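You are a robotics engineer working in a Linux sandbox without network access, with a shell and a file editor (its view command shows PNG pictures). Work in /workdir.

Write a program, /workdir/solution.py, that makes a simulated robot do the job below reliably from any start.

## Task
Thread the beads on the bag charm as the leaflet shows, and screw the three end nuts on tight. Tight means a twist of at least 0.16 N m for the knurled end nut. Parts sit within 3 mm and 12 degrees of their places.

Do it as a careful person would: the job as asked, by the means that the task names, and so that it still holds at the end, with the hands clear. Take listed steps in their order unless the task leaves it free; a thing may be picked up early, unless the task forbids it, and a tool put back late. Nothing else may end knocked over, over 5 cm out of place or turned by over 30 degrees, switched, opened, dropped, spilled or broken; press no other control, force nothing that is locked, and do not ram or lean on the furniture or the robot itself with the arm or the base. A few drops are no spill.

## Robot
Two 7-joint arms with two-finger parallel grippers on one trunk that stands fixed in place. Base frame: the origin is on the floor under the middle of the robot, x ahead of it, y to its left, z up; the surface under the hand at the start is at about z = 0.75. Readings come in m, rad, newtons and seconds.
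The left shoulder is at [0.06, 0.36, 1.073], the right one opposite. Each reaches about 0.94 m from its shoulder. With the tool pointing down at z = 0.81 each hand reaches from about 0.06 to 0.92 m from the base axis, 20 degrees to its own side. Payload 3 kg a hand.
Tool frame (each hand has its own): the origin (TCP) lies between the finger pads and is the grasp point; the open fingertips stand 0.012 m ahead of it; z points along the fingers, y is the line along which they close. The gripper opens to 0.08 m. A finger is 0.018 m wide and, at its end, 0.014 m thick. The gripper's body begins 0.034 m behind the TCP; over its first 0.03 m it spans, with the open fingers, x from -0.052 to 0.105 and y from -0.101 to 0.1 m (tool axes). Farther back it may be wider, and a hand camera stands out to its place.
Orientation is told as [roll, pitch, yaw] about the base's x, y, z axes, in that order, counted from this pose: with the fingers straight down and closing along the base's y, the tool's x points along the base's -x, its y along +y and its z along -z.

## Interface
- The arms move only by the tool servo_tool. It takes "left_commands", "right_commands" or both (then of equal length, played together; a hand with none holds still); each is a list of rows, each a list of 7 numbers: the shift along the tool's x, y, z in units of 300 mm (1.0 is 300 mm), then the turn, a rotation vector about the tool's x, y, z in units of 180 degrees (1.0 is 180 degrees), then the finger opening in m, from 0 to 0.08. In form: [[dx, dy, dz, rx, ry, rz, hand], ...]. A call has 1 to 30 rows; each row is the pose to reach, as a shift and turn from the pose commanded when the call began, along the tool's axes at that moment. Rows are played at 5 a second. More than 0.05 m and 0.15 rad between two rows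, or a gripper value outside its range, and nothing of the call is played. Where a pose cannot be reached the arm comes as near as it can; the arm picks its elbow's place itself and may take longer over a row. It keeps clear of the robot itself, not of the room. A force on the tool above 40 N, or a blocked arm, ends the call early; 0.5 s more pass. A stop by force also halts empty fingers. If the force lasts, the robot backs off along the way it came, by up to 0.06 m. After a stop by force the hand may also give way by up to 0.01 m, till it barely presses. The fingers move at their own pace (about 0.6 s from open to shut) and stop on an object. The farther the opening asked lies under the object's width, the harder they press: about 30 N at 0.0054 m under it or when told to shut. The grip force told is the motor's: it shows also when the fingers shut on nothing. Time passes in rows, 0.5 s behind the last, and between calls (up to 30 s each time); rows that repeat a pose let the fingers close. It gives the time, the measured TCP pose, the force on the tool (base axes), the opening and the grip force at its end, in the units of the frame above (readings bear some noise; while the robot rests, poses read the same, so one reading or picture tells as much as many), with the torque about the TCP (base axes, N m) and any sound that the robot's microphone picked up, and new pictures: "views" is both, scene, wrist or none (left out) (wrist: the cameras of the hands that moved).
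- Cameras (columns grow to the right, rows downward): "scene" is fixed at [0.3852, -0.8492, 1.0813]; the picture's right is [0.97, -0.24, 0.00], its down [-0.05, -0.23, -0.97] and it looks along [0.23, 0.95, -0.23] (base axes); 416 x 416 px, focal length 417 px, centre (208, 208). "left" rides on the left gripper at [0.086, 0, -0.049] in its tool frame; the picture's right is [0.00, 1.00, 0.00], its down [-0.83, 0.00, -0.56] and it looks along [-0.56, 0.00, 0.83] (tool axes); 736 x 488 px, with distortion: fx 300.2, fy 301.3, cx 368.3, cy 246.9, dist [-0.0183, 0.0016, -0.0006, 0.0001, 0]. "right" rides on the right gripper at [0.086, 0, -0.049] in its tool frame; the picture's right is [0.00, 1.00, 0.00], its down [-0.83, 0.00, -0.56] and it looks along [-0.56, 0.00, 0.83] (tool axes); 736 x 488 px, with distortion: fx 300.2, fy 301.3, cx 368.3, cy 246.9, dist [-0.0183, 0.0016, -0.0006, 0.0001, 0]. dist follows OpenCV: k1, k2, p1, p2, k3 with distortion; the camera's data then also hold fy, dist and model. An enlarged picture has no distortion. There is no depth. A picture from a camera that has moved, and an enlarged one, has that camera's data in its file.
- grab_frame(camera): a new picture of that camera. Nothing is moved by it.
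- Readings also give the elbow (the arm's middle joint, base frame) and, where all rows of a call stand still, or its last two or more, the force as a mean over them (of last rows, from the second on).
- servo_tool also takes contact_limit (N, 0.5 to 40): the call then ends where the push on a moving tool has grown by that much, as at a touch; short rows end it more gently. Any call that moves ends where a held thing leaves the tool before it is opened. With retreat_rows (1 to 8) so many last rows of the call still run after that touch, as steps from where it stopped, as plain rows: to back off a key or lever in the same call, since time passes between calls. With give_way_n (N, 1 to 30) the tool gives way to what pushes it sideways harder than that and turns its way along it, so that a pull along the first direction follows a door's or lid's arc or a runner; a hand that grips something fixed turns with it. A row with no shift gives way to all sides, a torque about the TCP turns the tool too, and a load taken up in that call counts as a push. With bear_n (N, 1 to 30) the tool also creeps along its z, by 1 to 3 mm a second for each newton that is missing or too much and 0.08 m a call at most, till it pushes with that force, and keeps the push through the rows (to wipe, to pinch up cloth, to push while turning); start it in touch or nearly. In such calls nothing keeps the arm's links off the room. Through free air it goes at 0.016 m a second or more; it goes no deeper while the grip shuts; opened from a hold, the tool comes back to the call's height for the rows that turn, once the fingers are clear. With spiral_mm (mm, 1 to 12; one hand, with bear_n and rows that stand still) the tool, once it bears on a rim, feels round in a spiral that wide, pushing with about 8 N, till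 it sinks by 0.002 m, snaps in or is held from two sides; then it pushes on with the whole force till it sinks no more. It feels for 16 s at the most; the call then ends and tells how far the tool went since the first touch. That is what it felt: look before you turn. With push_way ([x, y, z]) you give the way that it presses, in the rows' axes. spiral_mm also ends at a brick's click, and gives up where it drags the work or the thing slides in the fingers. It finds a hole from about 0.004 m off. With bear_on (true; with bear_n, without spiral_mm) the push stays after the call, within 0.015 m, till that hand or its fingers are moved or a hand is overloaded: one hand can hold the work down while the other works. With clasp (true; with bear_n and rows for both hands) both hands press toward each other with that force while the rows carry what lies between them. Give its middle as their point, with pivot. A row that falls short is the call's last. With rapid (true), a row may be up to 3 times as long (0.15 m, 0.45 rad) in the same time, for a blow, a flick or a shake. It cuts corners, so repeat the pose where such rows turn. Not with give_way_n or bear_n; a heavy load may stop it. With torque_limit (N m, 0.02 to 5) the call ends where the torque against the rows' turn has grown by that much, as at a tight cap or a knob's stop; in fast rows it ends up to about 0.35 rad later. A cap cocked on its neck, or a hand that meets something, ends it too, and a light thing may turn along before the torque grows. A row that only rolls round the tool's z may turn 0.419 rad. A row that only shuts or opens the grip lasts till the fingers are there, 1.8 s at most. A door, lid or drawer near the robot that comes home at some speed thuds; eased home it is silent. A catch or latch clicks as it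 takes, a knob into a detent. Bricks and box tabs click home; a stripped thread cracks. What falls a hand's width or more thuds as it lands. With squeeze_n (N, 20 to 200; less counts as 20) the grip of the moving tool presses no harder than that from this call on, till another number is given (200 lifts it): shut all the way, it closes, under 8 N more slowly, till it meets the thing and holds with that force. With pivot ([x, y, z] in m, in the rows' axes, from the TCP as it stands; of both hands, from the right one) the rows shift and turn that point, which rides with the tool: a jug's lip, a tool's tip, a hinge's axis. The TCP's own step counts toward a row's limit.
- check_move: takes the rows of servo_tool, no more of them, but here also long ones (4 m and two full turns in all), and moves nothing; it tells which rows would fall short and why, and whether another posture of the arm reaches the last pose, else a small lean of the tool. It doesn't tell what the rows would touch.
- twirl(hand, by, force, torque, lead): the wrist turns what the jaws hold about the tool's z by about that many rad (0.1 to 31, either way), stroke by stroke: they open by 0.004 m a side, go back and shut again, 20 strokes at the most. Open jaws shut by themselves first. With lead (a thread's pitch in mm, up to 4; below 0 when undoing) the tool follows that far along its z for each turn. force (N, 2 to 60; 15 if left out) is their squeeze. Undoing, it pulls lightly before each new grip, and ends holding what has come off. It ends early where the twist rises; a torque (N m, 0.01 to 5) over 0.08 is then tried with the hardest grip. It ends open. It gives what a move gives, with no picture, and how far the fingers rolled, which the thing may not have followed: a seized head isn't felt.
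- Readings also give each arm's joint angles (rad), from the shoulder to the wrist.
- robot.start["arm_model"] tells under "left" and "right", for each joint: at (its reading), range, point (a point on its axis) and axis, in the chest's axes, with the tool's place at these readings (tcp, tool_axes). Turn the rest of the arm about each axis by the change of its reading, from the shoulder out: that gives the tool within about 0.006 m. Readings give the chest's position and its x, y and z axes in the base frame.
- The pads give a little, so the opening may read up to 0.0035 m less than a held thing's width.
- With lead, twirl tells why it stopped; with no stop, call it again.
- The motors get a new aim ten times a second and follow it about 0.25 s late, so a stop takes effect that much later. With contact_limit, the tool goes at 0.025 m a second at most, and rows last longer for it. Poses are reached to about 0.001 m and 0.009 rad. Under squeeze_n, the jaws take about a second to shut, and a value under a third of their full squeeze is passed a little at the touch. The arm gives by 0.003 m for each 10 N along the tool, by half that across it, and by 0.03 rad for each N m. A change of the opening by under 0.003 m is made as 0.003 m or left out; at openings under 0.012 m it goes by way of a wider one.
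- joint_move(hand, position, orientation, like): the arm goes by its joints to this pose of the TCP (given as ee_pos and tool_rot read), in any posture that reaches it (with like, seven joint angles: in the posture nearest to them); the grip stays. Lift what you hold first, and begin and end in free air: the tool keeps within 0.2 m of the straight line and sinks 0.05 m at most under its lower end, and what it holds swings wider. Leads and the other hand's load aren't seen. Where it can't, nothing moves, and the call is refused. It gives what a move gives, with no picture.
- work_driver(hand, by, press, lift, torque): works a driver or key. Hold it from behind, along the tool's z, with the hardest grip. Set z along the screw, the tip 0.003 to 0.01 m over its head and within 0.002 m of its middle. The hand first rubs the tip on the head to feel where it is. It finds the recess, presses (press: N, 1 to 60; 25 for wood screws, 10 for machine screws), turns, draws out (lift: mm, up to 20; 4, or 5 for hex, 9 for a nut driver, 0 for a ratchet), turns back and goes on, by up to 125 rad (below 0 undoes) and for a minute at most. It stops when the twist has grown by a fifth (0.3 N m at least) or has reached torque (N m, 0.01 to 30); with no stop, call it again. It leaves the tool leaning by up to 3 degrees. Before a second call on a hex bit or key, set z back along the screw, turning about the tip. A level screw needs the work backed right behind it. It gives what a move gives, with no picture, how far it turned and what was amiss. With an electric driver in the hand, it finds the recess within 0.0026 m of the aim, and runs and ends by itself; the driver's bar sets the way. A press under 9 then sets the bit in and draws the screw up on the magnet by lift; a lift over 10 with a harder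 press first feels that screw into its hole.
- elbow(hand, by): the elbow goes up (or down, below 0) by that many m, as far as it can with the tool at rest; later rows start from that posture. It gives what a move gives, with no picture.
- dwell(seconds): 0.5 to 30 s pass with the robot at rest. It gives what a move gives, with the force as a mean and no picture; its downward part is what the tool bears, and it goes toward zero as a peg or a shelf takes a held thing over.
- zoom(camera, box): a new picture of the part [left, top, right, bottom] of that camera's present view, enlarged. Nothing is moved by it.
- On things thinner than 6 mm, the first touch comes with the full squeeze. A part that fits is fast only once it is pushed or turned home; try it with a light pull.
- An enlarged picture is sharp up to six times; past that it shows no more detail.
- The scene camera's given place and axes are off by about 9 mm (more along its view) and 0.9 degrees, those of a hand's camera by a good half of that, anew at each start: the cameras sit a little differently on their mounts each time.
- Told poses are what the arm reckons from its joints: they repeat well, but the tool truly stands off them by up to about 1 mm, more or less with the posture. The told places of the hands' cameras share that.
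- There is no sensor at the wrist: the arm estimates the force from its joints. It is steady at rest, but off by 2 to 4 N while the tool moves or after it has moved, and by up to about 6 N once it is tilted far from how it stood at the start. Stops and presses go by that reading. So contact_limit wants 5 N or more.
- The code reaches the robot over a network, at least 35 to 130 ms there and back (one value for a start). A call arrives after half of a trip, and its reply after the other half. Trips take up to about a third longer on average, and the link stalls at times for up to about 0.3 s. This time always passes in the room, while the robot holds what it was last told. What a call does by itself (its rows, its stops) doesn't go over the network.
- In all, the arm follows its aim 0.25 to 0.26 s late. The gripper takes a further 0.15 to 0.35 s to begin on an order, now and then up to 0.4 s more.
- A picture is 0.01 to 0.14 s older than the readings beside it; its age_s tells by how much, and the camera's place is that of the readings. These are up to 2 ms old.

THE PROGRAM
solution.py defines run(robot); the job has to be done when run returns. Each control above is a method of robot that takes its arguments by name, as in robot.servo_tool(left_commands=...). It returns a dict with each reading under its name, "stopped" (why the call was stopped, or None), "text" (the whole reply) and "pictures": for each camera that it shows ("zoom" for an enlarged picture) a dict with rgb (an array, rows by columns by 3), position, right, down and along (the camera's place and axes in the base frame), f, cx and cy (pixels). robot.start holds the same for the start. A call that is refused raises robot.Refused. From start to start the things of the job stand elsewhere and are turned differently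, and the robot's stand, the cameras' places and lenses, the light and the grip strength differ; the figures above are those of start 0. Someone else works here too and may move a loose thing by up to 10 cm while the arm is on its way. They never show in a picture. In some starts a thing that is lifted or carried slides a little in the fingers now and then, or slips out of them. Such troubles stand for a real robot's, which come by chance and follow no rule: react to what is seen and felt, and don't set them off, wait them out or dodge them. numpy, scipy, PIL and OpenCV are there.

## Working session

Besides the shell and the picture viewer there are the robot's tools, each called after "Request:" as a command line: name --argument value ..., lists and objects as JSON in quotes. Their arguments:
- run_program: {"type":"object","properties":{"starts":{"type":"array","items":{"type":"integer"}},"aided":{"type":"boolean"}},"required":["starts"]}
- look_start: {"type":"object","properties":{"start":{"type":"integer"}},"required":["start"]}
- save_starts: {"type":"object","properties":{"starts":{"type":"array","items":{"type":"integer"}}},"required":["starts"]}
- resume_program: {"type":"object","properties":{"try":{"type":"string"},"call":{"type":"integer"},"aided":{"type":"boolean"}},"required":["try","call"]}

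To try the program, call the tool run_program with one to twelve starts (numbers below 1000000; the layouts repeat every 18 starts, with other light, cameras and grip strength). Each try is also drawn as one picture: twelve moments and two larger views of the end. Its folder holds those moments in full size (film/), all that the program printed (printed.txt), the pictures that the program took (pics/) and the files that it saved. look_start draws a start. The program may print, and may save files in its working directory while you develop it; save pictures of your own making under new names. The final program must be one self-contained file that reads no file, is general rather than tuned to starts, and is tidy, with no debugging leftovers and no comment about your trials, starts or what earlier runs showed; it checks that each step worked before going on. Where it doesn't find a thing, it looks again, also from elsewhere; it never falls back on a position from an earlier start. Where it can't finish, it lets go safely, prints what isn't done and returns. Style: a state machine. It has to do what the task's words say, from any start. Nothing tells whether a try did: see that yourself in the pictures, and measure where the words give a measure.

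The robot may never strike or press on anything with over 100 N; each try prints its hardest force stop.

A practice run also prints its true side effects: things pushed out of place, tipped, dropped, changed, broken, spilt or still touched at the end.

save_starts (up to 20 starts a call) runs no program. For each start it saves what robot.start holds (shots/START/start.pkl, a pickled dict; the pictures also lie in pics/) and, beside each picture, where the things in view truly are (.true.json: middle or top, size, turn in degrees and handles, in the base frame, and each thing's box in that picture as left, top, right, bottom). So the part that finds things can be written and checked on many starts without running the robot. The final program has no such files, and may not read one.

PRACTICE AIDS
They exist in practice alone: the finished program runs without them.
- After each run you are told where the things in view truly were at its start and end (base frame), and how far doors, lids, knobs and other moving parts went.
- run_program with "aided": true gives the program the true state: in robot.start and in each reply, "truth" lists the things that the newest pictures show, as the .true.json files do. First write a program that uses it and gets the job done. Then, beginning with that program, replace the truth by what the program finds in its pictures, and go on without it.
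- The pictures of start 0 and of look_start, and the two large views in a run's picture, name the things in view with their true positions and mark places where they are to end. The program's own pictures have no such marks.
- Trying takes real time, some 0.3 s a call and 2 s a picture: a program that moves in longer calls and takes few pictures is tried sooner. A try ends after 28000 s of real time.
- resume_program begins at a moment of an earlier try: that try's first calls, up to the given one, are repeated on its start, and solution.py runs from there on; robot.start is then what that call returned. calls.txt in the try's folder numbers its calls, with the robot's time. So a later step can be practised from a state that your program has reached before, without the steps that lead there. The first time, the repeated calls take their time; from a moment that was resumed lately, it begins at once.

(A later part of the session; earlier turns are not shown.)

```bash
cd /workdir; sed -n 1,330p dev/sol.py
```

```text
"""Thread the beads on the bag charm as its leaflet shows and screw the three end nuts on tight.

Job is the state machine. Board, leaflet, parts and pin tips are found with the hand cameras, by
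fitting their known outlines to the edges in enlarged pictures. Lengths are in metres and angles in
radians unless a unit is named.
"""
import itertools
from collections import namedtuple

import cv2
import numpy as np
from scipy.optimize import minimize
from scipy.spatial.transform import Rotation

MM, DEG = 1e-3, np.pi / 180
UP = np.array([0.0, 0.0, 1.0])
LEVEL = np.array([1.0, 1.0, 0.0])

# The leaflet's steps in their order. The pins are -1 (right), 0 (middle) and 1 (left).
Step = namedtuple('Step', 'pin kind')
STEPS = [Step(-1, 'gold'), Step(1, 'gold'), Step(0, 'teal'),
         Step(-1, 'teal'), Step(1, 'teal'), Step(0, 'gold'),
         Step(-1, 'white'), Step(1, 'white'), Step(0, 'red'),
         Step(0, 'white'),
         Step(-1, 'nut'), Step(1, 'nut'), Step(0, 'nut')]
PIN_NAMES = {-1: 'right', 0: 'middle', 1: 'left'}

# The work place.
TABLE_TOP, BOARD_TOP, PLATE_TOP, BAR_TOP = 0.750, 0.762, 0.766, 0.810
BOARD_HALF = np.array([0.13, 0.28])
LEAFLET_HALF_WIDTH, LEAFLET_HEIGHT = 0.209, 0.29
PIN_SET_BACK, PIN_SPACING = 10 * MM, 35 * MM
PIN_TOPS = {-1: 0.854, 0: 0.869, 1: 0.854}

# The nuts.
THREAD_LENGTH, THREAD_PITCH = 3.8 * MM, 0.6 * MM
TIGHTENING_TORQUE = 0.2

# The hands.
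PAD_HALF, FINGERTIP = 8.7 * MM, 12 * MM
FINGER_PLAY = 7 * MM
SQUEEZE = 25
MOST_REACH = 0.718
LOW_LEANS = (-45 * DEG, 30 * DEG)
STROKE = 1.66
FEELING_SHIFTS = np.array([0, 1.5, -1.5, 3, -3]) * MM


class Setback(Exception):
    """A step did not work out."""


# ---------------------------------------------------------------- geometry

def unit(vectors):
    return vectors / (np.linalg.norm(vectors, axis=-1, keepdims=True) + 1e-12)


def turn(rotation_vector):
    return Rotation.from_rotvec(rotation_vector).as_matrix()


def rotation_vector(matrix):
    return Rotation.from_matrix(matrix).as_rotvec()


def heading(angle):
    return np.array([np.cos(angle), np.sin(angle), 0.0])


def wrapped(angle):
    return (angle + np.pi) % (2 * np.pi) - np.pi


def grid(*ranges):
    return np.stack(np.meshgrid(*ranges, indexing='ij'), axis=-1).reshape(-1, len(ranges)).astype(float)


def span(reach, step):
    count = int(round(reach / step))
    return step * np.arange(-count, count + 1)


def across(axis):
    """Two directions at right angles to the axis and to each other."""
    first = unit(np.cross(axis, [1.0, 0, 0] if abs(axis[0]) < 0.8 else [0, 1.0, 0]))
    return first, np.cross(axis, first)


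def circle(axis, count):
    angle = 2 * np.pi * np.arange(count)[:, None] / count
    first, second = across(axis)
    return np.cos(angle) * first + np.sin(angle) * second


def segments(ends, count):
    """Evenly spread points on straight lines, with the lines' directions."""
    ends = np.asarray(ends, float)
    way = ends[:, None, 1] - ends[:, None, 0]
    points = ends[:, None, 0] + ((np.arange(count) + 0.5) / count)[:, None] * way
    return points.reshape(-1, 3), np.broadcast_to(unit(way), points.shape).reshape(-1, 3)


def climb(score, start, steps, rounds=200):
    """The nearby peak of a score, and its height."""
    start, steps = np.asarray(start, float), np.asarray(steps, float)
    simplex = np.vstack([np.zeros(len(start)), np.eye(len(start))])
    best = minimize(lambda x: -score(start + x * steps), simplex[0], method='Nelder-Mead',
                    options=dict(initial_simplex=simplex, maxfev=rounds, xatol=0.02, fatol=1e-4))
    return start + best.x * steps, -best.fun


class Pose(namedtuple('Pose', 'at yaw lean')):
    """A tool pose. At a positive lean the fingers point forward, away from the hand's camera."""

    @property
    def axes(self):
        forward, cos, sin = heading(self.yaw), np.cos(self.lean), np.sin(self.lean)
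        sideways = np.array([-forward[1], forward[0], 0.0])
        return np.array([-cos * forward - sin * UP, sideways, sin * forward - cos * UP]).T

    def shifted(self, by):
        return self._replace(at=self.at + by)

    def at_height(self, height):
        return self._replace(at=self.at * LEVEL + height * UP)

    def toward(self, goal, step=45 * MM):
        """Poses along the straight way to the goal, with a soft start and end."""
        length = np.linalg.norm(goal.at - self.at) / step
        angle = np.hypot(goal.yaw - self.yaw, goal.lean - self.lean) / 0.14
        count = int(np.ceil(max(length, angle))) + 2
        pace = np.minimum(3, np.minimum(np.arange(1, count + 1), np.arange(count, 0, -1)))
        return [Pose(*(a + share * (b - a) for a, b in zip(self, goal)))
                for share in np.cumsum(pace) / pace.sum()]


class Box(namedtuple('Box', 'centre half axes rounding')):
    """An obstacle with rounded edges."""

    @property
    def top(self):
        return self.centre[2] + np.abs(self.axes[2]) @ self.half + self.rounding

    def distance(self, points):
        out = np.abs((points - self.centre) @ self.axes) - self.half
        return np.linalg.norm(np.maximum(out, 0), axis=-1) + np.minimum(out.max(axis=-1), 0) - self.rounding


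# ---------------------------------------------------------------- the parts

class Shape:
    """A turned part, in mm: the rings (radius, height) of its outline, and circles on its ends
    (radius, height, how squarely the end must face a camera to show them)."""

    def __init__(self, rings, marks=()):
        self.rings = np.array(rings) * MM
        self.marks = [(radius * MM, height * MM, facing) for radius, height, facing in marks]
        self.radius, self.half = self.rings.max(axis=0)

    def extent(self, axis, direction):
        """How far the part stands out from its centre in a direction."""
        along = axis @ direction
        return np.max(self.rings @ [np.sqrt(max(0.0, 1 - along ** 2)), along])

    def edges(self, axis, sight):
        """Points, directions and weights of the edges that show along a line of sight."""
        normals = circle(sight, 72)
        along = normals @ axis
        outward = normals - np.outer(along, axis)
        reach = np.stack([np.linalg.norm(outward, axis=1), along], axis=1) @ self.rings.T
        ring = self.rings[reach.argmax(axis=1)]
        rim = ring[:, :1] * unit(outward) + ring[:, 1:] * axis
        rim = np.vstack([rim, rim[0]])
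        steps = np.diff(rim, axis=0)
        length = np.r_[0, np.cumsum(np.linalg.norm(steps - np.outer(steps @ sight, sight), axis=1))]
        stations = np.linspace(0, length[-1], 48, endpoint=False)
        points = np.stack([np.interp(stations, length, column) for column in rim.T], axis=1)
        found = [(points, unit(np.roll(points, -1, 0) - np.roll(points, 1, 0)), np.ones(48))]
        spokes = circle(axis, 16)
        for radius, height, facing in self.marks:
            weight = np.clip((-np.sign(height) * (sight @ axis) - facing) / 0.25, 0, 1)
            if weight > 0:
                found.append((radius * spokes + height * axis, np.cross(axis, spokes), np.full(16, weight)))
        return [np.concatenate(column) for column in zip(*found)]


def bead_shape(radius, height):
    side = [(radius, 0.2 * height), (0.87 * radius, 0.4 * height), (0.62 * radius, 0.5 * height)]
    hole = [(3.3, 0.5 * height, 0.15), (2.2, 0.5 * height - 1.1, 0.6)]
    return Shape(side + [(r, -h) for r, h in side], hole + [(r, -h, facing) for r, h, facing in hole])


SHAPES = {'gold': bead_shape(7.4, 11), 'teal': bead_shape(8.85, 12),
          'white': bead_shape(8.45, 14), 'red': bead_shape(9.45, 15),
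          'nut': Shape([(6.7, -7), (7.4, -4), (7.4, 1), (6.8, 4.3), (3.8, 6.4), (0.5, 7)],
                       [(6.6, 4.3, 0.3), (3.8, 6.4, 0.5), (2.6, -7, 0.15)])}
PIN_TIP = Shape([(0.55, 0), (1.71, -1.55), (1.71, -12)])


class Part(namedtuple('Part', 'kinds centre axis score')):
    """A bead or nut; kinds holds what it may be, the likeliest first. A nut's axis points to its dome."""

    @property
    def kind(self):
        return self.kinds[0]

    @property
    def shape(self):
        return SHAPES[self.kind]

    @property
    def bottom(self):
        return self.centre[2] - self.shape.extent(self.axis, -UP)

    @property
    def lying(self):
        return abs(self.axis[2]) < 0.7

    def into(self, at, axes):
        """The part in a tool's frame."""
        return self._replace(centre=(self.centre - at) @ axes, axis=self.axis @ axes)

    def out_of(self, at, axes):
        """The part that a tool holds, in the base frame."""
        return self._replace(centre=at + axes @ self.centre, axis=axes @ self.axis)


# ---------------------------------------------------------------- pictures

# How edges are read: colour weights (None for any contrast of either sign), smoothing, noise floor.
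Cue = namedtuple('Cue', 'weights smoothing floor')
SHARP = Cue(None, 1.3, 0.002)
STRONG = Cue(None, 1.3, 0.008)
OUTLINE = Cue(None, 3.5, 0.0015)
DARK = Cue((-1 / 3, -1 / 3, -1 / 3), 1.0, 0.02)
YELLOW = Cue((0.6, 0.4, -1.0), 1.2, 0.02)


class View:
    """An undistorted picture with the place and axes of its camera."""

    def __init__(self, picture, eye, axes):
        self.rgb = np.sqrt(picture['rgb'].astype(np.float32) / 255)
        self.focal = picture['f']
        self.middle = np.array([picture['cx'], picture['cy']]) - 0.5
        self.eye, self.axes = eye, axes
        self.fields = {}

    def project(self, points):
        local = (points - self.eye) @ self.axes
        return self.middle + self.focal * local[..., :2] / np.maximum(local[..., 2:], MM)

    def sees(self, points, margin):
        at = self.project(points)
        return np.all((at >= margin) & (at < np.array(self.rgb.shape[1::-1]) - margin), axis=-1)

    def sight(self, point):
        return unit(point - self.eye)

    def pixels(self, length, point):
        """How large a length looks at that point."""
        return length * self.focal / max((point - self.eye) @ self.axes[:, 2], MM)

    @staticmethod
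    def sample(image, at):
        flat = at.reshape(-1, 2).astype(np.float32)
        rows = np.pad(flat, ((0, -len(flat) % 1024), (0, 0))).reshape(-1, 1024, 2)
        values = cv2.remap(image, rows, None, cv2.INTER_LINEAR).reshape(len(rows) * 1024, -1)
        return values[:len(flat)].reshape(at.shape[:-1] + (-1,))

    def field(self, cue, blur):
        """The direction of the edge at each pixel, as a vector that is near zero where there is none."""
        if (cue, 0) not in self.fields:
            image = self.rgb if cue.weights is None else self.rgb @ np.float32(cue.weights)
            image = cv2.GaussianBlur(image, (0, 0), cue.smoothing)
            gx, gy = (cv2.Sobel(image, -1, *order, scale=1 / 8) for order in ((1, 0), (0, 1)))
            if cue.weights is None:
                xx, yy, xy = ((a * b).mean(axis=2) for a, b in ((gx, gx), (gy, gy), (gx, gy)))
                made = np.dstack([xx - yy, 2 * xy]) / (xx + yy + cue.floor ** 2)[..., None]
            else:
                made = np.dstack([gx, gy]) / np.sqrt(gx ** 2 + gy ** 2 + cue.floor ** 2)[..., None]
            self.fields[cue, 0] = made
        if (cue, blur) not in self.fields:
            self.fields[cue, blur] = cv2.GaussianBlur(self.fields[cue, 0], (0, 0), blur)
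        return self.fields[cue, blur]

    def support(self, cue, blur, points, tangents):
        """From -1 to 1: how well the picture shows an edge through each point along its tangent."""
        at = self.project(points)
        way = unit(self.project(points + 1e-4 * tangents) - at)
        nx, ny = -way[..., 1], way[..., 0]
        found = self.sample(self.field(cue, blur), at)
        if cue.weights is None:
            nx, ny = nx * nx - ny * ny, 2 * nx * ny
        return found[..., 0] * nx + found[..., 1] * ny


def fit_pads(views, gaps):
    """Shift and turn at which the black finger pads appear in views that are given in the tool's frame."""
    pad = MM * np.array([[(8.55, 1, 9.8), (8.55, 8, 9.8)], [(8.55, 9.45, 9), (8.55, 9.45, -4.5)],
                         [(6, 8.2, -5.3), (-8, 8.2, -5.3)], [(-8.55, 7, -5.3), (-8.55, 1, -5.3)]])
    pads = [pad + [0, gap / 2, 0] for gap in gaps]
    edges = [segments(np.concatenate([one, one[:, ::-1] * [1, -1, 1]]), 10) for one in pads]
    shifts = grid(*[span(16 * MM, 1.6 * MM)] * 3)
    coarse = sum(view.support(DARK, 5, points + shifts[:, None], tangents).mean(axis=1)
                 for view, (points, tangents) in zip(views, edges))

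    def score(x, blur):
        spin = turn(x[3:]).T
        fit = np.mean([view.support(DARK, blur, points @ spin + x[:3], tangents @ spin)
                       for view, (points, tangents) in zip(views, edges)])
        return fit - 0.001 * np.sum((x[3:] / 0.006) ** 2)

    best = np.r_[shifts[coarse.argmax()], 0, 0, 0]
    for blur, step in ((3, 1), (1.2, 0.3), (1.2, 0.1)):
        best, fit = climb(lambda x: score(x, blur), best, step * np.repeat([MM, 0.01], 3), 400)
    return best[:3], turn(best[3:]), fit


def standing_support(views, cue, blur, corners, count, places):
    """How well the pictures show a chain of straight edges that stands at each place (x, y, yaw)."""
    points, tangents = segments(list(zip(corners, corners[1:])), count)
    scores = []
    for some in np.array_split(places, len(places) // 4000 + 1):
        spins = turn(np.outer(-some[:, 2], UP))
        placed = points @ spins + (some * LEVEL)[:, None]
        scores.append(np.mean([view.support(cue, blur, placed, tangents @ spins) for view in views], axis=(0, 2)))
    return np.concatenate(scores)
```

```bash
cd /workdir; sed -n 330,800p dev/sol.py
```

```text
def find_board(views, places, blurs):
    """The place (x, y, yaw) of the dark work board, and the fit's score."""
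    x, y = BOARD_HALF - 3 * MM
    corners = [(a, b, BOARD_TOP) for a, b in ((-x, -y), (-x, y), (x, y), (x, -y), (-x, -y))]
    best = places[standing_support(views, DARK, blurs[0], corners, 10, places).argmax()]
    for blur in blurs:
        best, score = climb(lambda place: standing_support(views, DARK, blur, corners, 10, place[None])[0],
                            best, blur * np.array([MM, MM, 0.005]))
    return best, score


def find_leaflet(views, board):
    """Place (x, y, yaw) and backward lean of the leaflet that stands behind the board, and the score."""
    def support(places, lean, blur):
        foot = np.array([0, LEAFLET_HALF_WIDTH, TABLE_TOP + 3 * MM])
        top = foot + LEAFLET_HEIGHT * np.array([np.sin(lean), 0, np.cos(lean)])
        return standing_support(views, SHARP, blur, [top, foot, foot * [1, -1, 1], top * [1, -1, 1]], 24, places)

    behind = board + 0.19 * heading(board[2])
    places = behind + grid(span(0.06, 0.006), span(0.09, 0.006), span(0.15, 0.03))
    leans = (0.42, 0.5, 0.58)
    scores = np.array([support(places, lean, 3) for lean in leans])
    which, where = np.unravel_index(scores.argmax(), scores.shape)
    best = np.r_[places[where], leans[which]]
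    for blur in (3, 1.5, 0.7):
        best, score = climb(lambda x: support(x[None, :3], x[3], blur)[0], best,
                            blur * np.array([MM, MM, 0.005, 0.01]), 300)
    return best, score


def part_support(views, cue, blur, shape, centres, axis):
    """How well the pictures show a part at each of the centres; the blur is a length."""
    middle = centres.mean(axis=0)
    scores = []
    for view in views:
        points, tangents, weights = shape.edges(axis, view.sight(middle))
        found = view.support(cue, round(view.pixels(blur, middle)), centres[:, None] + points, tangents)
        scores.append(0.3 + (found - 0.3) @ weights / 48)
    return np.mean(scores, axis=0)


def kinds_by_colour(view, centre):
    ring = circle(view.sight(centre), 16)
    spots = centre + np.concatenate([ring * radius * MM for radius in (3, 4.4, 5.8)])
    colours = view.sample(view.rgb, view.project(spots))
    vivid = colours[np.argsort(np.ptp(colours, axis=1))[len(colours) // 3:]] ** 2
    red, green, blue = np.median(vivid / (vivid.sum(axis=1, keepdims=True) + 1e-6), axis=0)
    if red > 0.5 and green < 0.27:
        return ('red',)
    if red < 0.24:
        return ('teal',)
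    return ('gold',) if blue < 0.24 else ('white', 'nut')


def spot_parts(view, scene):
    """The round things of a part's size that a picture from afar shows on the board or the table."""
    cells = scene.ground(2 * MM) + 7 * MM * UP
    cells = cells[view.sees(cells, 14)]
    if not len(cells):
        return
    sight = view.sight(cells)[:, None]
    spokes = unit(np.cross(sight, circle(view.axes[:, 2], 20)))
    blur = round(view.pixels(0.7 * MM, cells.mean(axis=0)), 1)
    scores = np.max([view.support(STRONG, blur, cells[:, None] + radius * spokes, np.cross(sight, spokes)).mean(axis=1)
                     for radius in (7.2 * MM, 8.6 * MM)], axis=0)
    at = view.project(cells)
    while scores.max() > 0.4:
        best = scores.argmax()
        centre = cells[best]
        if not scene.hides(centre, view.eye, 5 * MM):
            near = centre + grid(span(3 * MM, MM / 2), span(3 * MM, MM / 2), [0])
            kinds = sorted(kinds_by_colour(view, centre),
                           key=lambda kind: -part_support([view], SHARP, 0, SHAPES[kind], near, UP).max())
            yield Part(tuple(kinds), centre, UP, scores[best])
        scores[np.linalg.norm(at - at[best], axis=1) < view.pixels(14 * MM, centre)] = 0


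def fit_part(views, kind, near):
    """The best pose for a part of this kind near a point, be it upright, lying or upside down."""
    shape = SHAPES[kind]
    standing = [UP, -UP] if kind == 'nut' else [UP]
    lying = [heading(15 * DEG * k) for k in range(12 * len(standing))]
    fits = []
    for axes in [[axis] for axis in standing] + [lying]:
        heights = np.array([TABLE_TOP, BOARD_TOP]) + shape.extent(axes[0], -UP)
        centres = near * LEVEL + grid(span(15 * MM, 1.25 * MM), span(15 * MM, 1.25 * MM), heights)
        scores = np.array([part_support(views, OUTLINE, 0.5 * MM, shape, centres, axis) for axis in axes])
        which, where = np.unravel_index(scores.argmax(), scores.shape)

        def axis_of(x):
            return turn(x[3] * UP) @ axes[which]

        best = np.r_[centres[where], 0]
        for blur in (0.3 * MM, 0.15 * MM):
            best, score = climb(lambda x: part_support(views, OUTLINE, blur, shape, x[None, :3], axis_of(x))[0],
                                best, blur * np.array([1.5, 1.5, 1.5, 250]), 150)
        fits.append(Part((kind,), best[:3], axis_of(best), score))
    return max(fits, key=lambda part: part.score)


def measure_part(views, guess):
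    """The part that close views show near a guess."""
    def best_of(kinds):
        return max((fit_part(views, kind, guess.centre) for kind in kinds), key=lambda part: part.score)

    part = best_of(guess.kinds)
    kinds = kinds_by_colour(views[0], part.centre)
    return part if set(kinds) <= set(guess.kinds) and part.kind in kinds else best_of(kinds)


def find_tip(views, guess, reach):
    """The tip of a brass pin within reach of a guess whose height is about right, and the fit's score."""
    def support(tips, blur):
        scores = []
        for view in views:
            points, tangents, _ = PIN_TIP.edges(UP, view.sight(guess))
            bare = points[:, 2] > -5.5 * MM
            pixels = round(view.pixels(blur, guess))
            scores.append(view.support(YELLOW, pixels, tips[:, None] + points[bare], tangents[bare]).mean(axis=1))
        return np.mean(scores, axis=0) - 0.01 * ((tips[:, 2] - guess[2]) / MM) ** 2

    tips = guess + grid(span(reach, MM / 2), span(reach, MM / 2), span(MM * (len(views) - 1), MM / 2))
    best = tips[support(tips, 0.3 * MM).argmax()]
    return climb(lambda tip: support(tip[None], 0.1 * MM)[0], best, [0.2 * MM] * 3)


def find_on_pin(view, kind, tip, heights):
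    """The part of this kind that a picture shows on a pin, with its centre at one of the heights."""
    centres = tip * LEVEL + grid(span(MM, MM / 2), span(MM, MM / 2), heights)
    scores = part_support([view], OUTLINE, 0.2 * MM, SHAPES[kind], centres, UP)
    return Part((kind,), centres[scores.argmax()], UP, scores.max())


def find_in_hand(view, arm):
    """The held part as a picture shows it, in the tool's frame. Its distance from the camera is not seen."""
    at, axes = arm.measured()
    part = arm.held.out_of(at, axes)
    slide = np.cross(view.sight(part.centre), axes[:, 1])
    centres = part.centre + grid(span(7 * MM, MM / 4), span(MM, MM / 2)) @ np.array([slide, axes[:, 1]])
    fits = []
    for tilt in span(30 * DEG, 5 * DEG):
        axis = turn(tilt * axes[:, 1]) @ part.axis
        scores = part_support([view], OUTLINE, 0.2 * MM, part.shape, centres, axis)
        fits.append(part._replace(centre=centres[scores.argmax()], axis=axis, score=scores.max()))
    return max(fits, key=lambda fit: fit.score).into(at, axes)


# ---------------------------------------------------------------- the arms

def finger_points(gap):
    """Points on the two fingers, in the tool's frame."""
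    x, y, z, side = grid((-1, 0, 1), (0, 0.5, 1), (12, 9, 6, 3, 0, -5, -11, -18, -26), (-1, 1)).T
    wide, thick = np.interp(z, (-26, 0), (10.5, 8.7)), np.interp(z, (-26, -5), (25.5, 14.3))
    return MM * np.stack([x * wide, side * (gap / 2 / MM + y * thick), z], axis=1)


# Spheres (x, y, z, radius) that cover the gripper's body, its camera and the wrist, in the tool's frame.
HAND_SPHERES = MM * np.vstack([
    grid((-21, 0, 21), span(102, 12.75), [-34], [3]), grid((-32, 32), span(102, 12.75), (-55, -95), [3]),
    grid((-52, -40), (-16, 0, 16), (-45, -82), [3]),
    *[grid([x], (-13, 0, 13), [z], [3]) for x, z in ((93, -48), (110, -69), (91, -82), (75, -62))],
    [(45, 0, -87, 10), (57, 0, -82, 10), (68, 0, -76, 10), (0, 0, -135, 52), (0, 0, -205, 60)]])


class Arm:
    """One arm with its gripper and camera."""

    def __init__(self, robot, name, side):
        self.robot, self.name, self.side = robot, name, side
        self.reading = robot.start
        chest_axes = np.array(robot.start['chest axes'])
        self.shoulder = np.array(robot.start['chest position']) + np.array([0.06, 0.36 * side, 0]) @ chest_axes
        self.home = Pose(np.array([0.36, 0.38 * side, 1.02]), 0.0, 0.0)
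        self.pose, self.aim = self.home, None
        self.gap = min(self.opening, 0.08)
        self.held = None
        self.start_afresh()
        picture = robot.start['pictures'][name]
        self.size = np.array(picture['rgb'].shape[1::-1])
        self.correction = np.zeros(3), np.eye(3)
        self.mount = self.in_tool(self.view_of(picture))

    # -- readings

    @property
    def opening(self):
        return self.reading[self.name + '_finger_gap']

    def measured(self):
        spin = Rotation.from_euler('xyz', self.reading[self.name + '_tool_rot']).as_matrix()
        return np.array(self.reading[self.name + '_ee_pos']), spin * [-1, 1, -1]

    def start_afresh(self):
        """Take the measured pose for the one that the arm has been told."""
        at, axes = self.aim = self.measured()
        yaw = self.pose.yaw + wrapped(np.arctan2(-axes[0, 1], axes[1, 1]) - self.pose.yaw)
        self.pose = Pose(at, yaw, np.arctan2(axes[:, 2] @ heading(yaw), -axes[2, 2]))

    def holds(self, kind):
        return abs(self.opening - (2 * SHAPES[kind].radius - 1.3 * MM)) < 2 * MM

    # -- reach

    def azimuth(self, point):
        return np.arctan2(point[1] - self.shoulder[1], point[0] - self.shoulder[0])

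    def twist(self, pose):
        """The wrist's roll; it is positive where the camera swings out to the arm's own side."""
        return -self.side * (pose.yaw - self.azimuth(pose.at))

    def wrist(self, pose):
        axis = pose.axes[:, 2]
        flange = pose.at - 0.207 * axis
        out = flange - self.shoulder
        return flange - 0.088 * unit(out - (out @ axis) * axis)

    def stretch(self, pose):
        return np.linalg.norm(self.wrist(pose) - self.shoulder)

    def strain(self, pose):
        """A cost for taking this pose; it is infinite where the arm cannot."""
        stretch, twist = self.stretch(pose), self.twist(pose)
        if stretch > MOST_REACH or not -1.65 < twist < 3.3:
            return np.inf
        return 250 * max(0.0, stretch - 0.703) + 0.2 * abs(twist - 0.5)

    # -- motion

    def play(self, rows, goal, **limits):
        """Play rows (shift, turn, opening) that end at the goal pose. Tells whether they were cut short."""
        rows = [[float(value) for value in (*shift / 0.3, *spin / np.pi, gap)] for shift, spin, gap in rows]
        self.reading = self.robot.servo_tool(**{self.name + '_commands': rows}, **limits)
        self.pose, self.gap = goal, rows[-1][-1]
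        if self.reading['stopped']:
            self.start_afresh()
            return True
        # The joints stick a little, so only a share of a small miss is put down to the aim.
        at, axes = self.measured()
        miss, tilt = at - goal.at, rotation_vector(axes @ goal.axes.T)
        self.aim = (at - 0.75 * np.clip(miss, -0.6 * MM, 0.6 * MM),
                    turn(-0.75 * np.clip(tilt, -0.007, 0.007)) @ axes)
        return False

    def follow(self, poses, **limits):
        """Go through the poses, one a row. Tells whether the arm was stopped."""
        for first in range(0, len(poses), 18):
            some = poses[first:first + 18]
            at, axes = self.aim
            rows = [((pose.at - at) @ axes, rotation_vector(axes.T @ pose.axes), self.gap) for pose in some]
            shift, spin, gap = rows[0]
            count = int(max(np.linalg.norm(shift) / 0.048, np.linalg.norm(spin) / 0.145)) + 1
            lead_in = [(shift * k / count, spin * k / count, gap) for k in range(1, count)]
            if self.play(lead_in + rows, some[-1], **limits):
                return True
        return False

    def move(self, *goals, step=45 * MM):
        """Go straight from goal to goal through free air and come to rest at the last."""
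        for _ in range(3):
            poses = [pose for a, b in zip((self.pose, *goals), goals) for pose in a.toward(b, step)]
            if self.follow(poses + poses[-1:]):
                raise Setback(f"the {self.name} arm was stopped: {self.reading['stopped']}")
            at, axes = self.measured()
            goals = goals[-1:]
            if (np.linalg.norm(at - self.pose.at) < 1.8 * MM
                    and np.linalg.norm(rotation_vector(axes.T @ self.pose.axes)) < 0.025):
                return
        raise Setback(f'the {self.name} arm falls short of its aim')

    def lower(self, height, step=1.5 * MM):
        """Go straight down to a height or till something is touched. Tells how much of the way is left."""
        goal = self.pose.at_height(height)
        if not self.follow(self.pose.toward(goal, step), contact_limit=7):
            return 0.0
        self.pose = goal.at_height(self.pose.at[2])
        self.aim = self.pose.at, self.pose.axes
        return self.pose.at[2] - height

    def rise(self, by):
        self.move(self.pose.shifted(by * UP), step=20 * MM)

    def set_fingers(self, gap):
        aim, still = self.aim, np.zeros(3)
        self.play([(still, still, gap)], self.pose, squeeze_n=SQUEEZE)
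        self.aim = aim

    def stroke(self, goal, gap):
        """Open, swing back by a stroke, grip again and roll clockwise by a stroke, to end at the goal."""
        at, axes = self.aim
        still, shift = np.zeros(3), (goal.at - at) @ axes
        back = goal.yaw + STROKE - self.pose.yaw
        count = int(np.ceil(abs(back) / 0.418))
        rows = [(still, still, gap)] + [(still, -back * UP * (k + 1) / count, gap) for k in range(count)]
        rows += [(shift, -back * UP, gap)] + [(shift, (STROKE * k / 4 - back) * UP, 0.0) for k in range(5)]
        if self.play(rows, goal, squeeze_n=SQUEEZE):
            raise Setback(f"the {self.name} arm was stopped: {self.reading['stopped']}")

    def tighten(self, torque):
        """Turn what is between the fingers a little. Tells whether it resisted with that torque."""
        self.reading = self.robot.twirl(hand=self.name, by=1.2, force=60, torque=torque)
        self.gap = self.opening
        self.start_afresh()
        return 'torque asked for' in (self.reading['stopped'] or '')

    # -- camera

    def view_of(self, picture):
        told = Rotation.from_matrix(np.array([picture[way] for way in ('right', 'down', 'along')]).T).as_matrix()
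        shift, spin = self.correction
        return View(picture, np.array(picture['position']) + told @ shift, told @ spin)

    def in_tool(self, view):
        at, axes = self.measured()
        view.eye, view.axes = (view.eye - at) @ axes, axes.T @ view.axes
        return view

    def zoom(self, middle, width):
        half = self.size * width / self.size[0] / 2
        middle = np.clip(middle, half, self.size - half)
        box = [int(value) for value in (*(middle - half), *(middle + half))]
        return self.view_of(self.robot.zoom(camera=self.name, box=box)['pictures']['zoom'])

    def look_at(self, point, enlargement):
        at, axes = self.measured()
        return self.zoom(self.mount.project((point - at) @ axes), self.size[0] / enlargement)

    def eye(self, pose):
        return pose.at + pose.axes @ self.mount.eye

    def calibrate(self):
        """Find how the camera really sits, from where it sees the finger pads. Tells whether that worked."""
        self.correction = np.zeros(3), np.eye(3)
        views, gaps = [], []
        for gap in (60 * MM, 25 * MM):
            self.set_fingers(gap)
            views.append(self.in_tool(self.zoom(self.size * [0.5, 1], 400)))
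            gaps.append(self.opening)
        shift, spin, score = fit_pads(views, gaps)
        told = views[0]
        self.mount.eye, self.mount.axes = (told.eye - shift) @ spin, spin.T @ told.axes
        self.correction = (self.mount.eye - told.eye) @ told.axes, told.axes.T @ self.mount.axes
        return score > 0.6


# ---------------------------------------------------------------- what stands where

class Scene:
    """The board with the charm in its fixture, the leaflet behind it and the loose parts."""

    def __init__(self, board, leaflet):
        self.board, self.leaflet = board, leaflet
        self.parts = []

    @property
    def yaw(self):
        return self.board[2]

    @property
    def axes(self):
        return turn(self.yaw * UP)

    def to_base(self, points):
        return self.board * LEVEL + np.asarray(points) @ self.axes.T

    def to_board(self, points):
        return (points - self.board * LEVEL) @ self.axes

    def tip(self, pin):
        return self.to_base([PIN_SET_BACK, PIN_SPACING * pin, PIN_TOPS[pin]])

    def ground(self, step):
        """Points on the board and on the table round it."""
        points = grid(span(0.27, step), span(0.42, step), [TABLE_TOP])
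        points[np.all(np.abs(points[:, :2]) < BOARD_HALF, axis=1), 2] = BOARD_TOP
        return self.to_base(points)

    def block(self, middle, half, top, rounding=0.0):
        return Box(self.to_base([*middle, top - 0.5]), np.array([*half, 0.5]), self.axes, rounding)

    def plate(self):
        return self.block((PIN_SET_BACK, 0), (0.032, 0.065), PLATE_TOP)

    def surface(self, part):
        """The height of what a part rests on."""
        if self.plate().distance(part.centre * LEVEL + BOARD_TOP * UP) < 0:
            return PLATE_TOP
        return BOARD_TOP if part.bottom > (TABLE_TOP + BOARD_TOP) / 2 else TABLE_TOP

    def uprights(self):
        """The fixture's tower, the pins with all that goes on them, and the leaflet."""
        x, y, yaw, lean = self.leaflet
        axes = turn(yaw * UP) @ turn([0, lean, 0])
        half = np.array([0.1, LEAFLET_HALF_WIDTH, LEAFLET_HEIGHT / 2])
        return [self.block((PIN_SET_BACK, 0), (0.015, 0.057), BAR_TOP + 2 * MM, 2 * MM),
                *[self.block((PIN_SET_BACK, PIN_SPACING * pin), (0, 0), top - 3 * MM, 11 * MM)
                  for pin, top in PIN_TOPS.items()],
                Box(np.array([x, y, TABLE_TOP]) + axes @ (half * [1, 0, 1]), half, axes, 6 * MM)]

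    def hides(self, point, eye, margin):
        ray = point + np.linspace(0, 1, 100)[:, None] * (eye - point)
        return any(box.distance(ray).min() < margin for box in self.uprights())

    def obstacles(self, spared=None):
        """All that a hand may meet, but for the part that it goes for."""
        board = self.block((0, 0), BOARD_HALF, BOARD_TOP)
        if spared is not None and self.surface(spared) == TABLE_TOP:
            # A part that lies so close to the board shows best where its edge is.
            local = self.to_board(spared.centre)[:2]
            beyond = np.abs(local) - BOARD_HALF
            edge = beyond.argmax()
            outward = np.sign(local[edge]) * self.axes[:, edge]
            space = beyond[edge] - spared.shape.extent(spared.axis, -outward)
            board = board._replace(centre=board.centre + (space - np.clip(space - 2 * MM, 0, None)) * outward)
        others = [Box(part.centre, np.zeros(3), np.eye(3), 11 * MM) for part in self.parts if part is not spared]
        return [self.block((0, 0), (1, 1), TABLE_TOP), board, self.plate(), *self.uprights(), *others]

    def trespass(self, pose):
        """How far the hand reaches out, low down, over the table to the sides, where other things stand."""
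        points = self.to_board(pose.at + HAND_SPHERES[:, :3] @ pose.axes.T)
        return max(0.0, np.minimum(np.abs(points[:, 1]) - 0.38, TABLE_TOP + 0.1 - points[:, 2]).max())


def clearance(obstacles, arm, pose, gap, floor=0.0):
    """The least room round the hand. The surface at height floor does not count against the fingers."""
    fingers = pose.at + finger_points(gap) @ pose.axes.T
    body = np.vstack([pose.at + HAND_SPHERES[:, :3] @ pose.axes.T, arm.wrist(pose)])
    radii = np.r_[HAND_SPHERES[:, 3], 0.065]
    near = [box for box in obstacles if box.distance(pose.at) < 0.33]
    return min([1.0] + [(box.distance(body) - radii).min() for box in near]
               + [box.distance(fingers).min() for box in near if box.top > floor + MM])


# ---------------------------------------------------------------- planning

Grasp = namedtuple('Grasp', 'arm pose direct')


def cheapest(options, further_cost):
    """The best of the options (cost, plan), where each plan bears a further cost that is slow to reckon."""
    best, lowest = None, np.inf
    for cost, plan in sorted(options, key=lambda option: option[0]):
        if cost >= lowest:
            break
        cost += further_cost(plan)
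        if cost < lowest:
            best, lowest = plan, cost
    return best


def crowding(scene, obstacles, arm, pose, gap, floor=0.0):
    """A cost for the want of room round the hand; it is infinite where it would touch."""
    room = clearance(obstacles, arm, pose, gap, floor)
    if room < 0.8 * MM:
        return np.inf
    return 3 * max(0.0, 4 - room / MM) + 300 * scene.trespass(pose)


def yaws_for(arm, point, first, step):
    """The yaws, a step apart, to which the wrist can turn."""
    return [yaw for yaw in first + span(2 * np.pi, step) if -1.65 < arm.twist(Pose(point, yaw, 0.0)) < 3.3]


def open_gap(kind):
    return 2 * SHAPES[kind].radius + FINGER_PLAY


def finger_drop(lean):
    """How far the fingers' lowest corner lies under the TCP."""
    return FINGERTIP * np.cos(lean) + PAD_HALF * abs(np.sin(lean))
```

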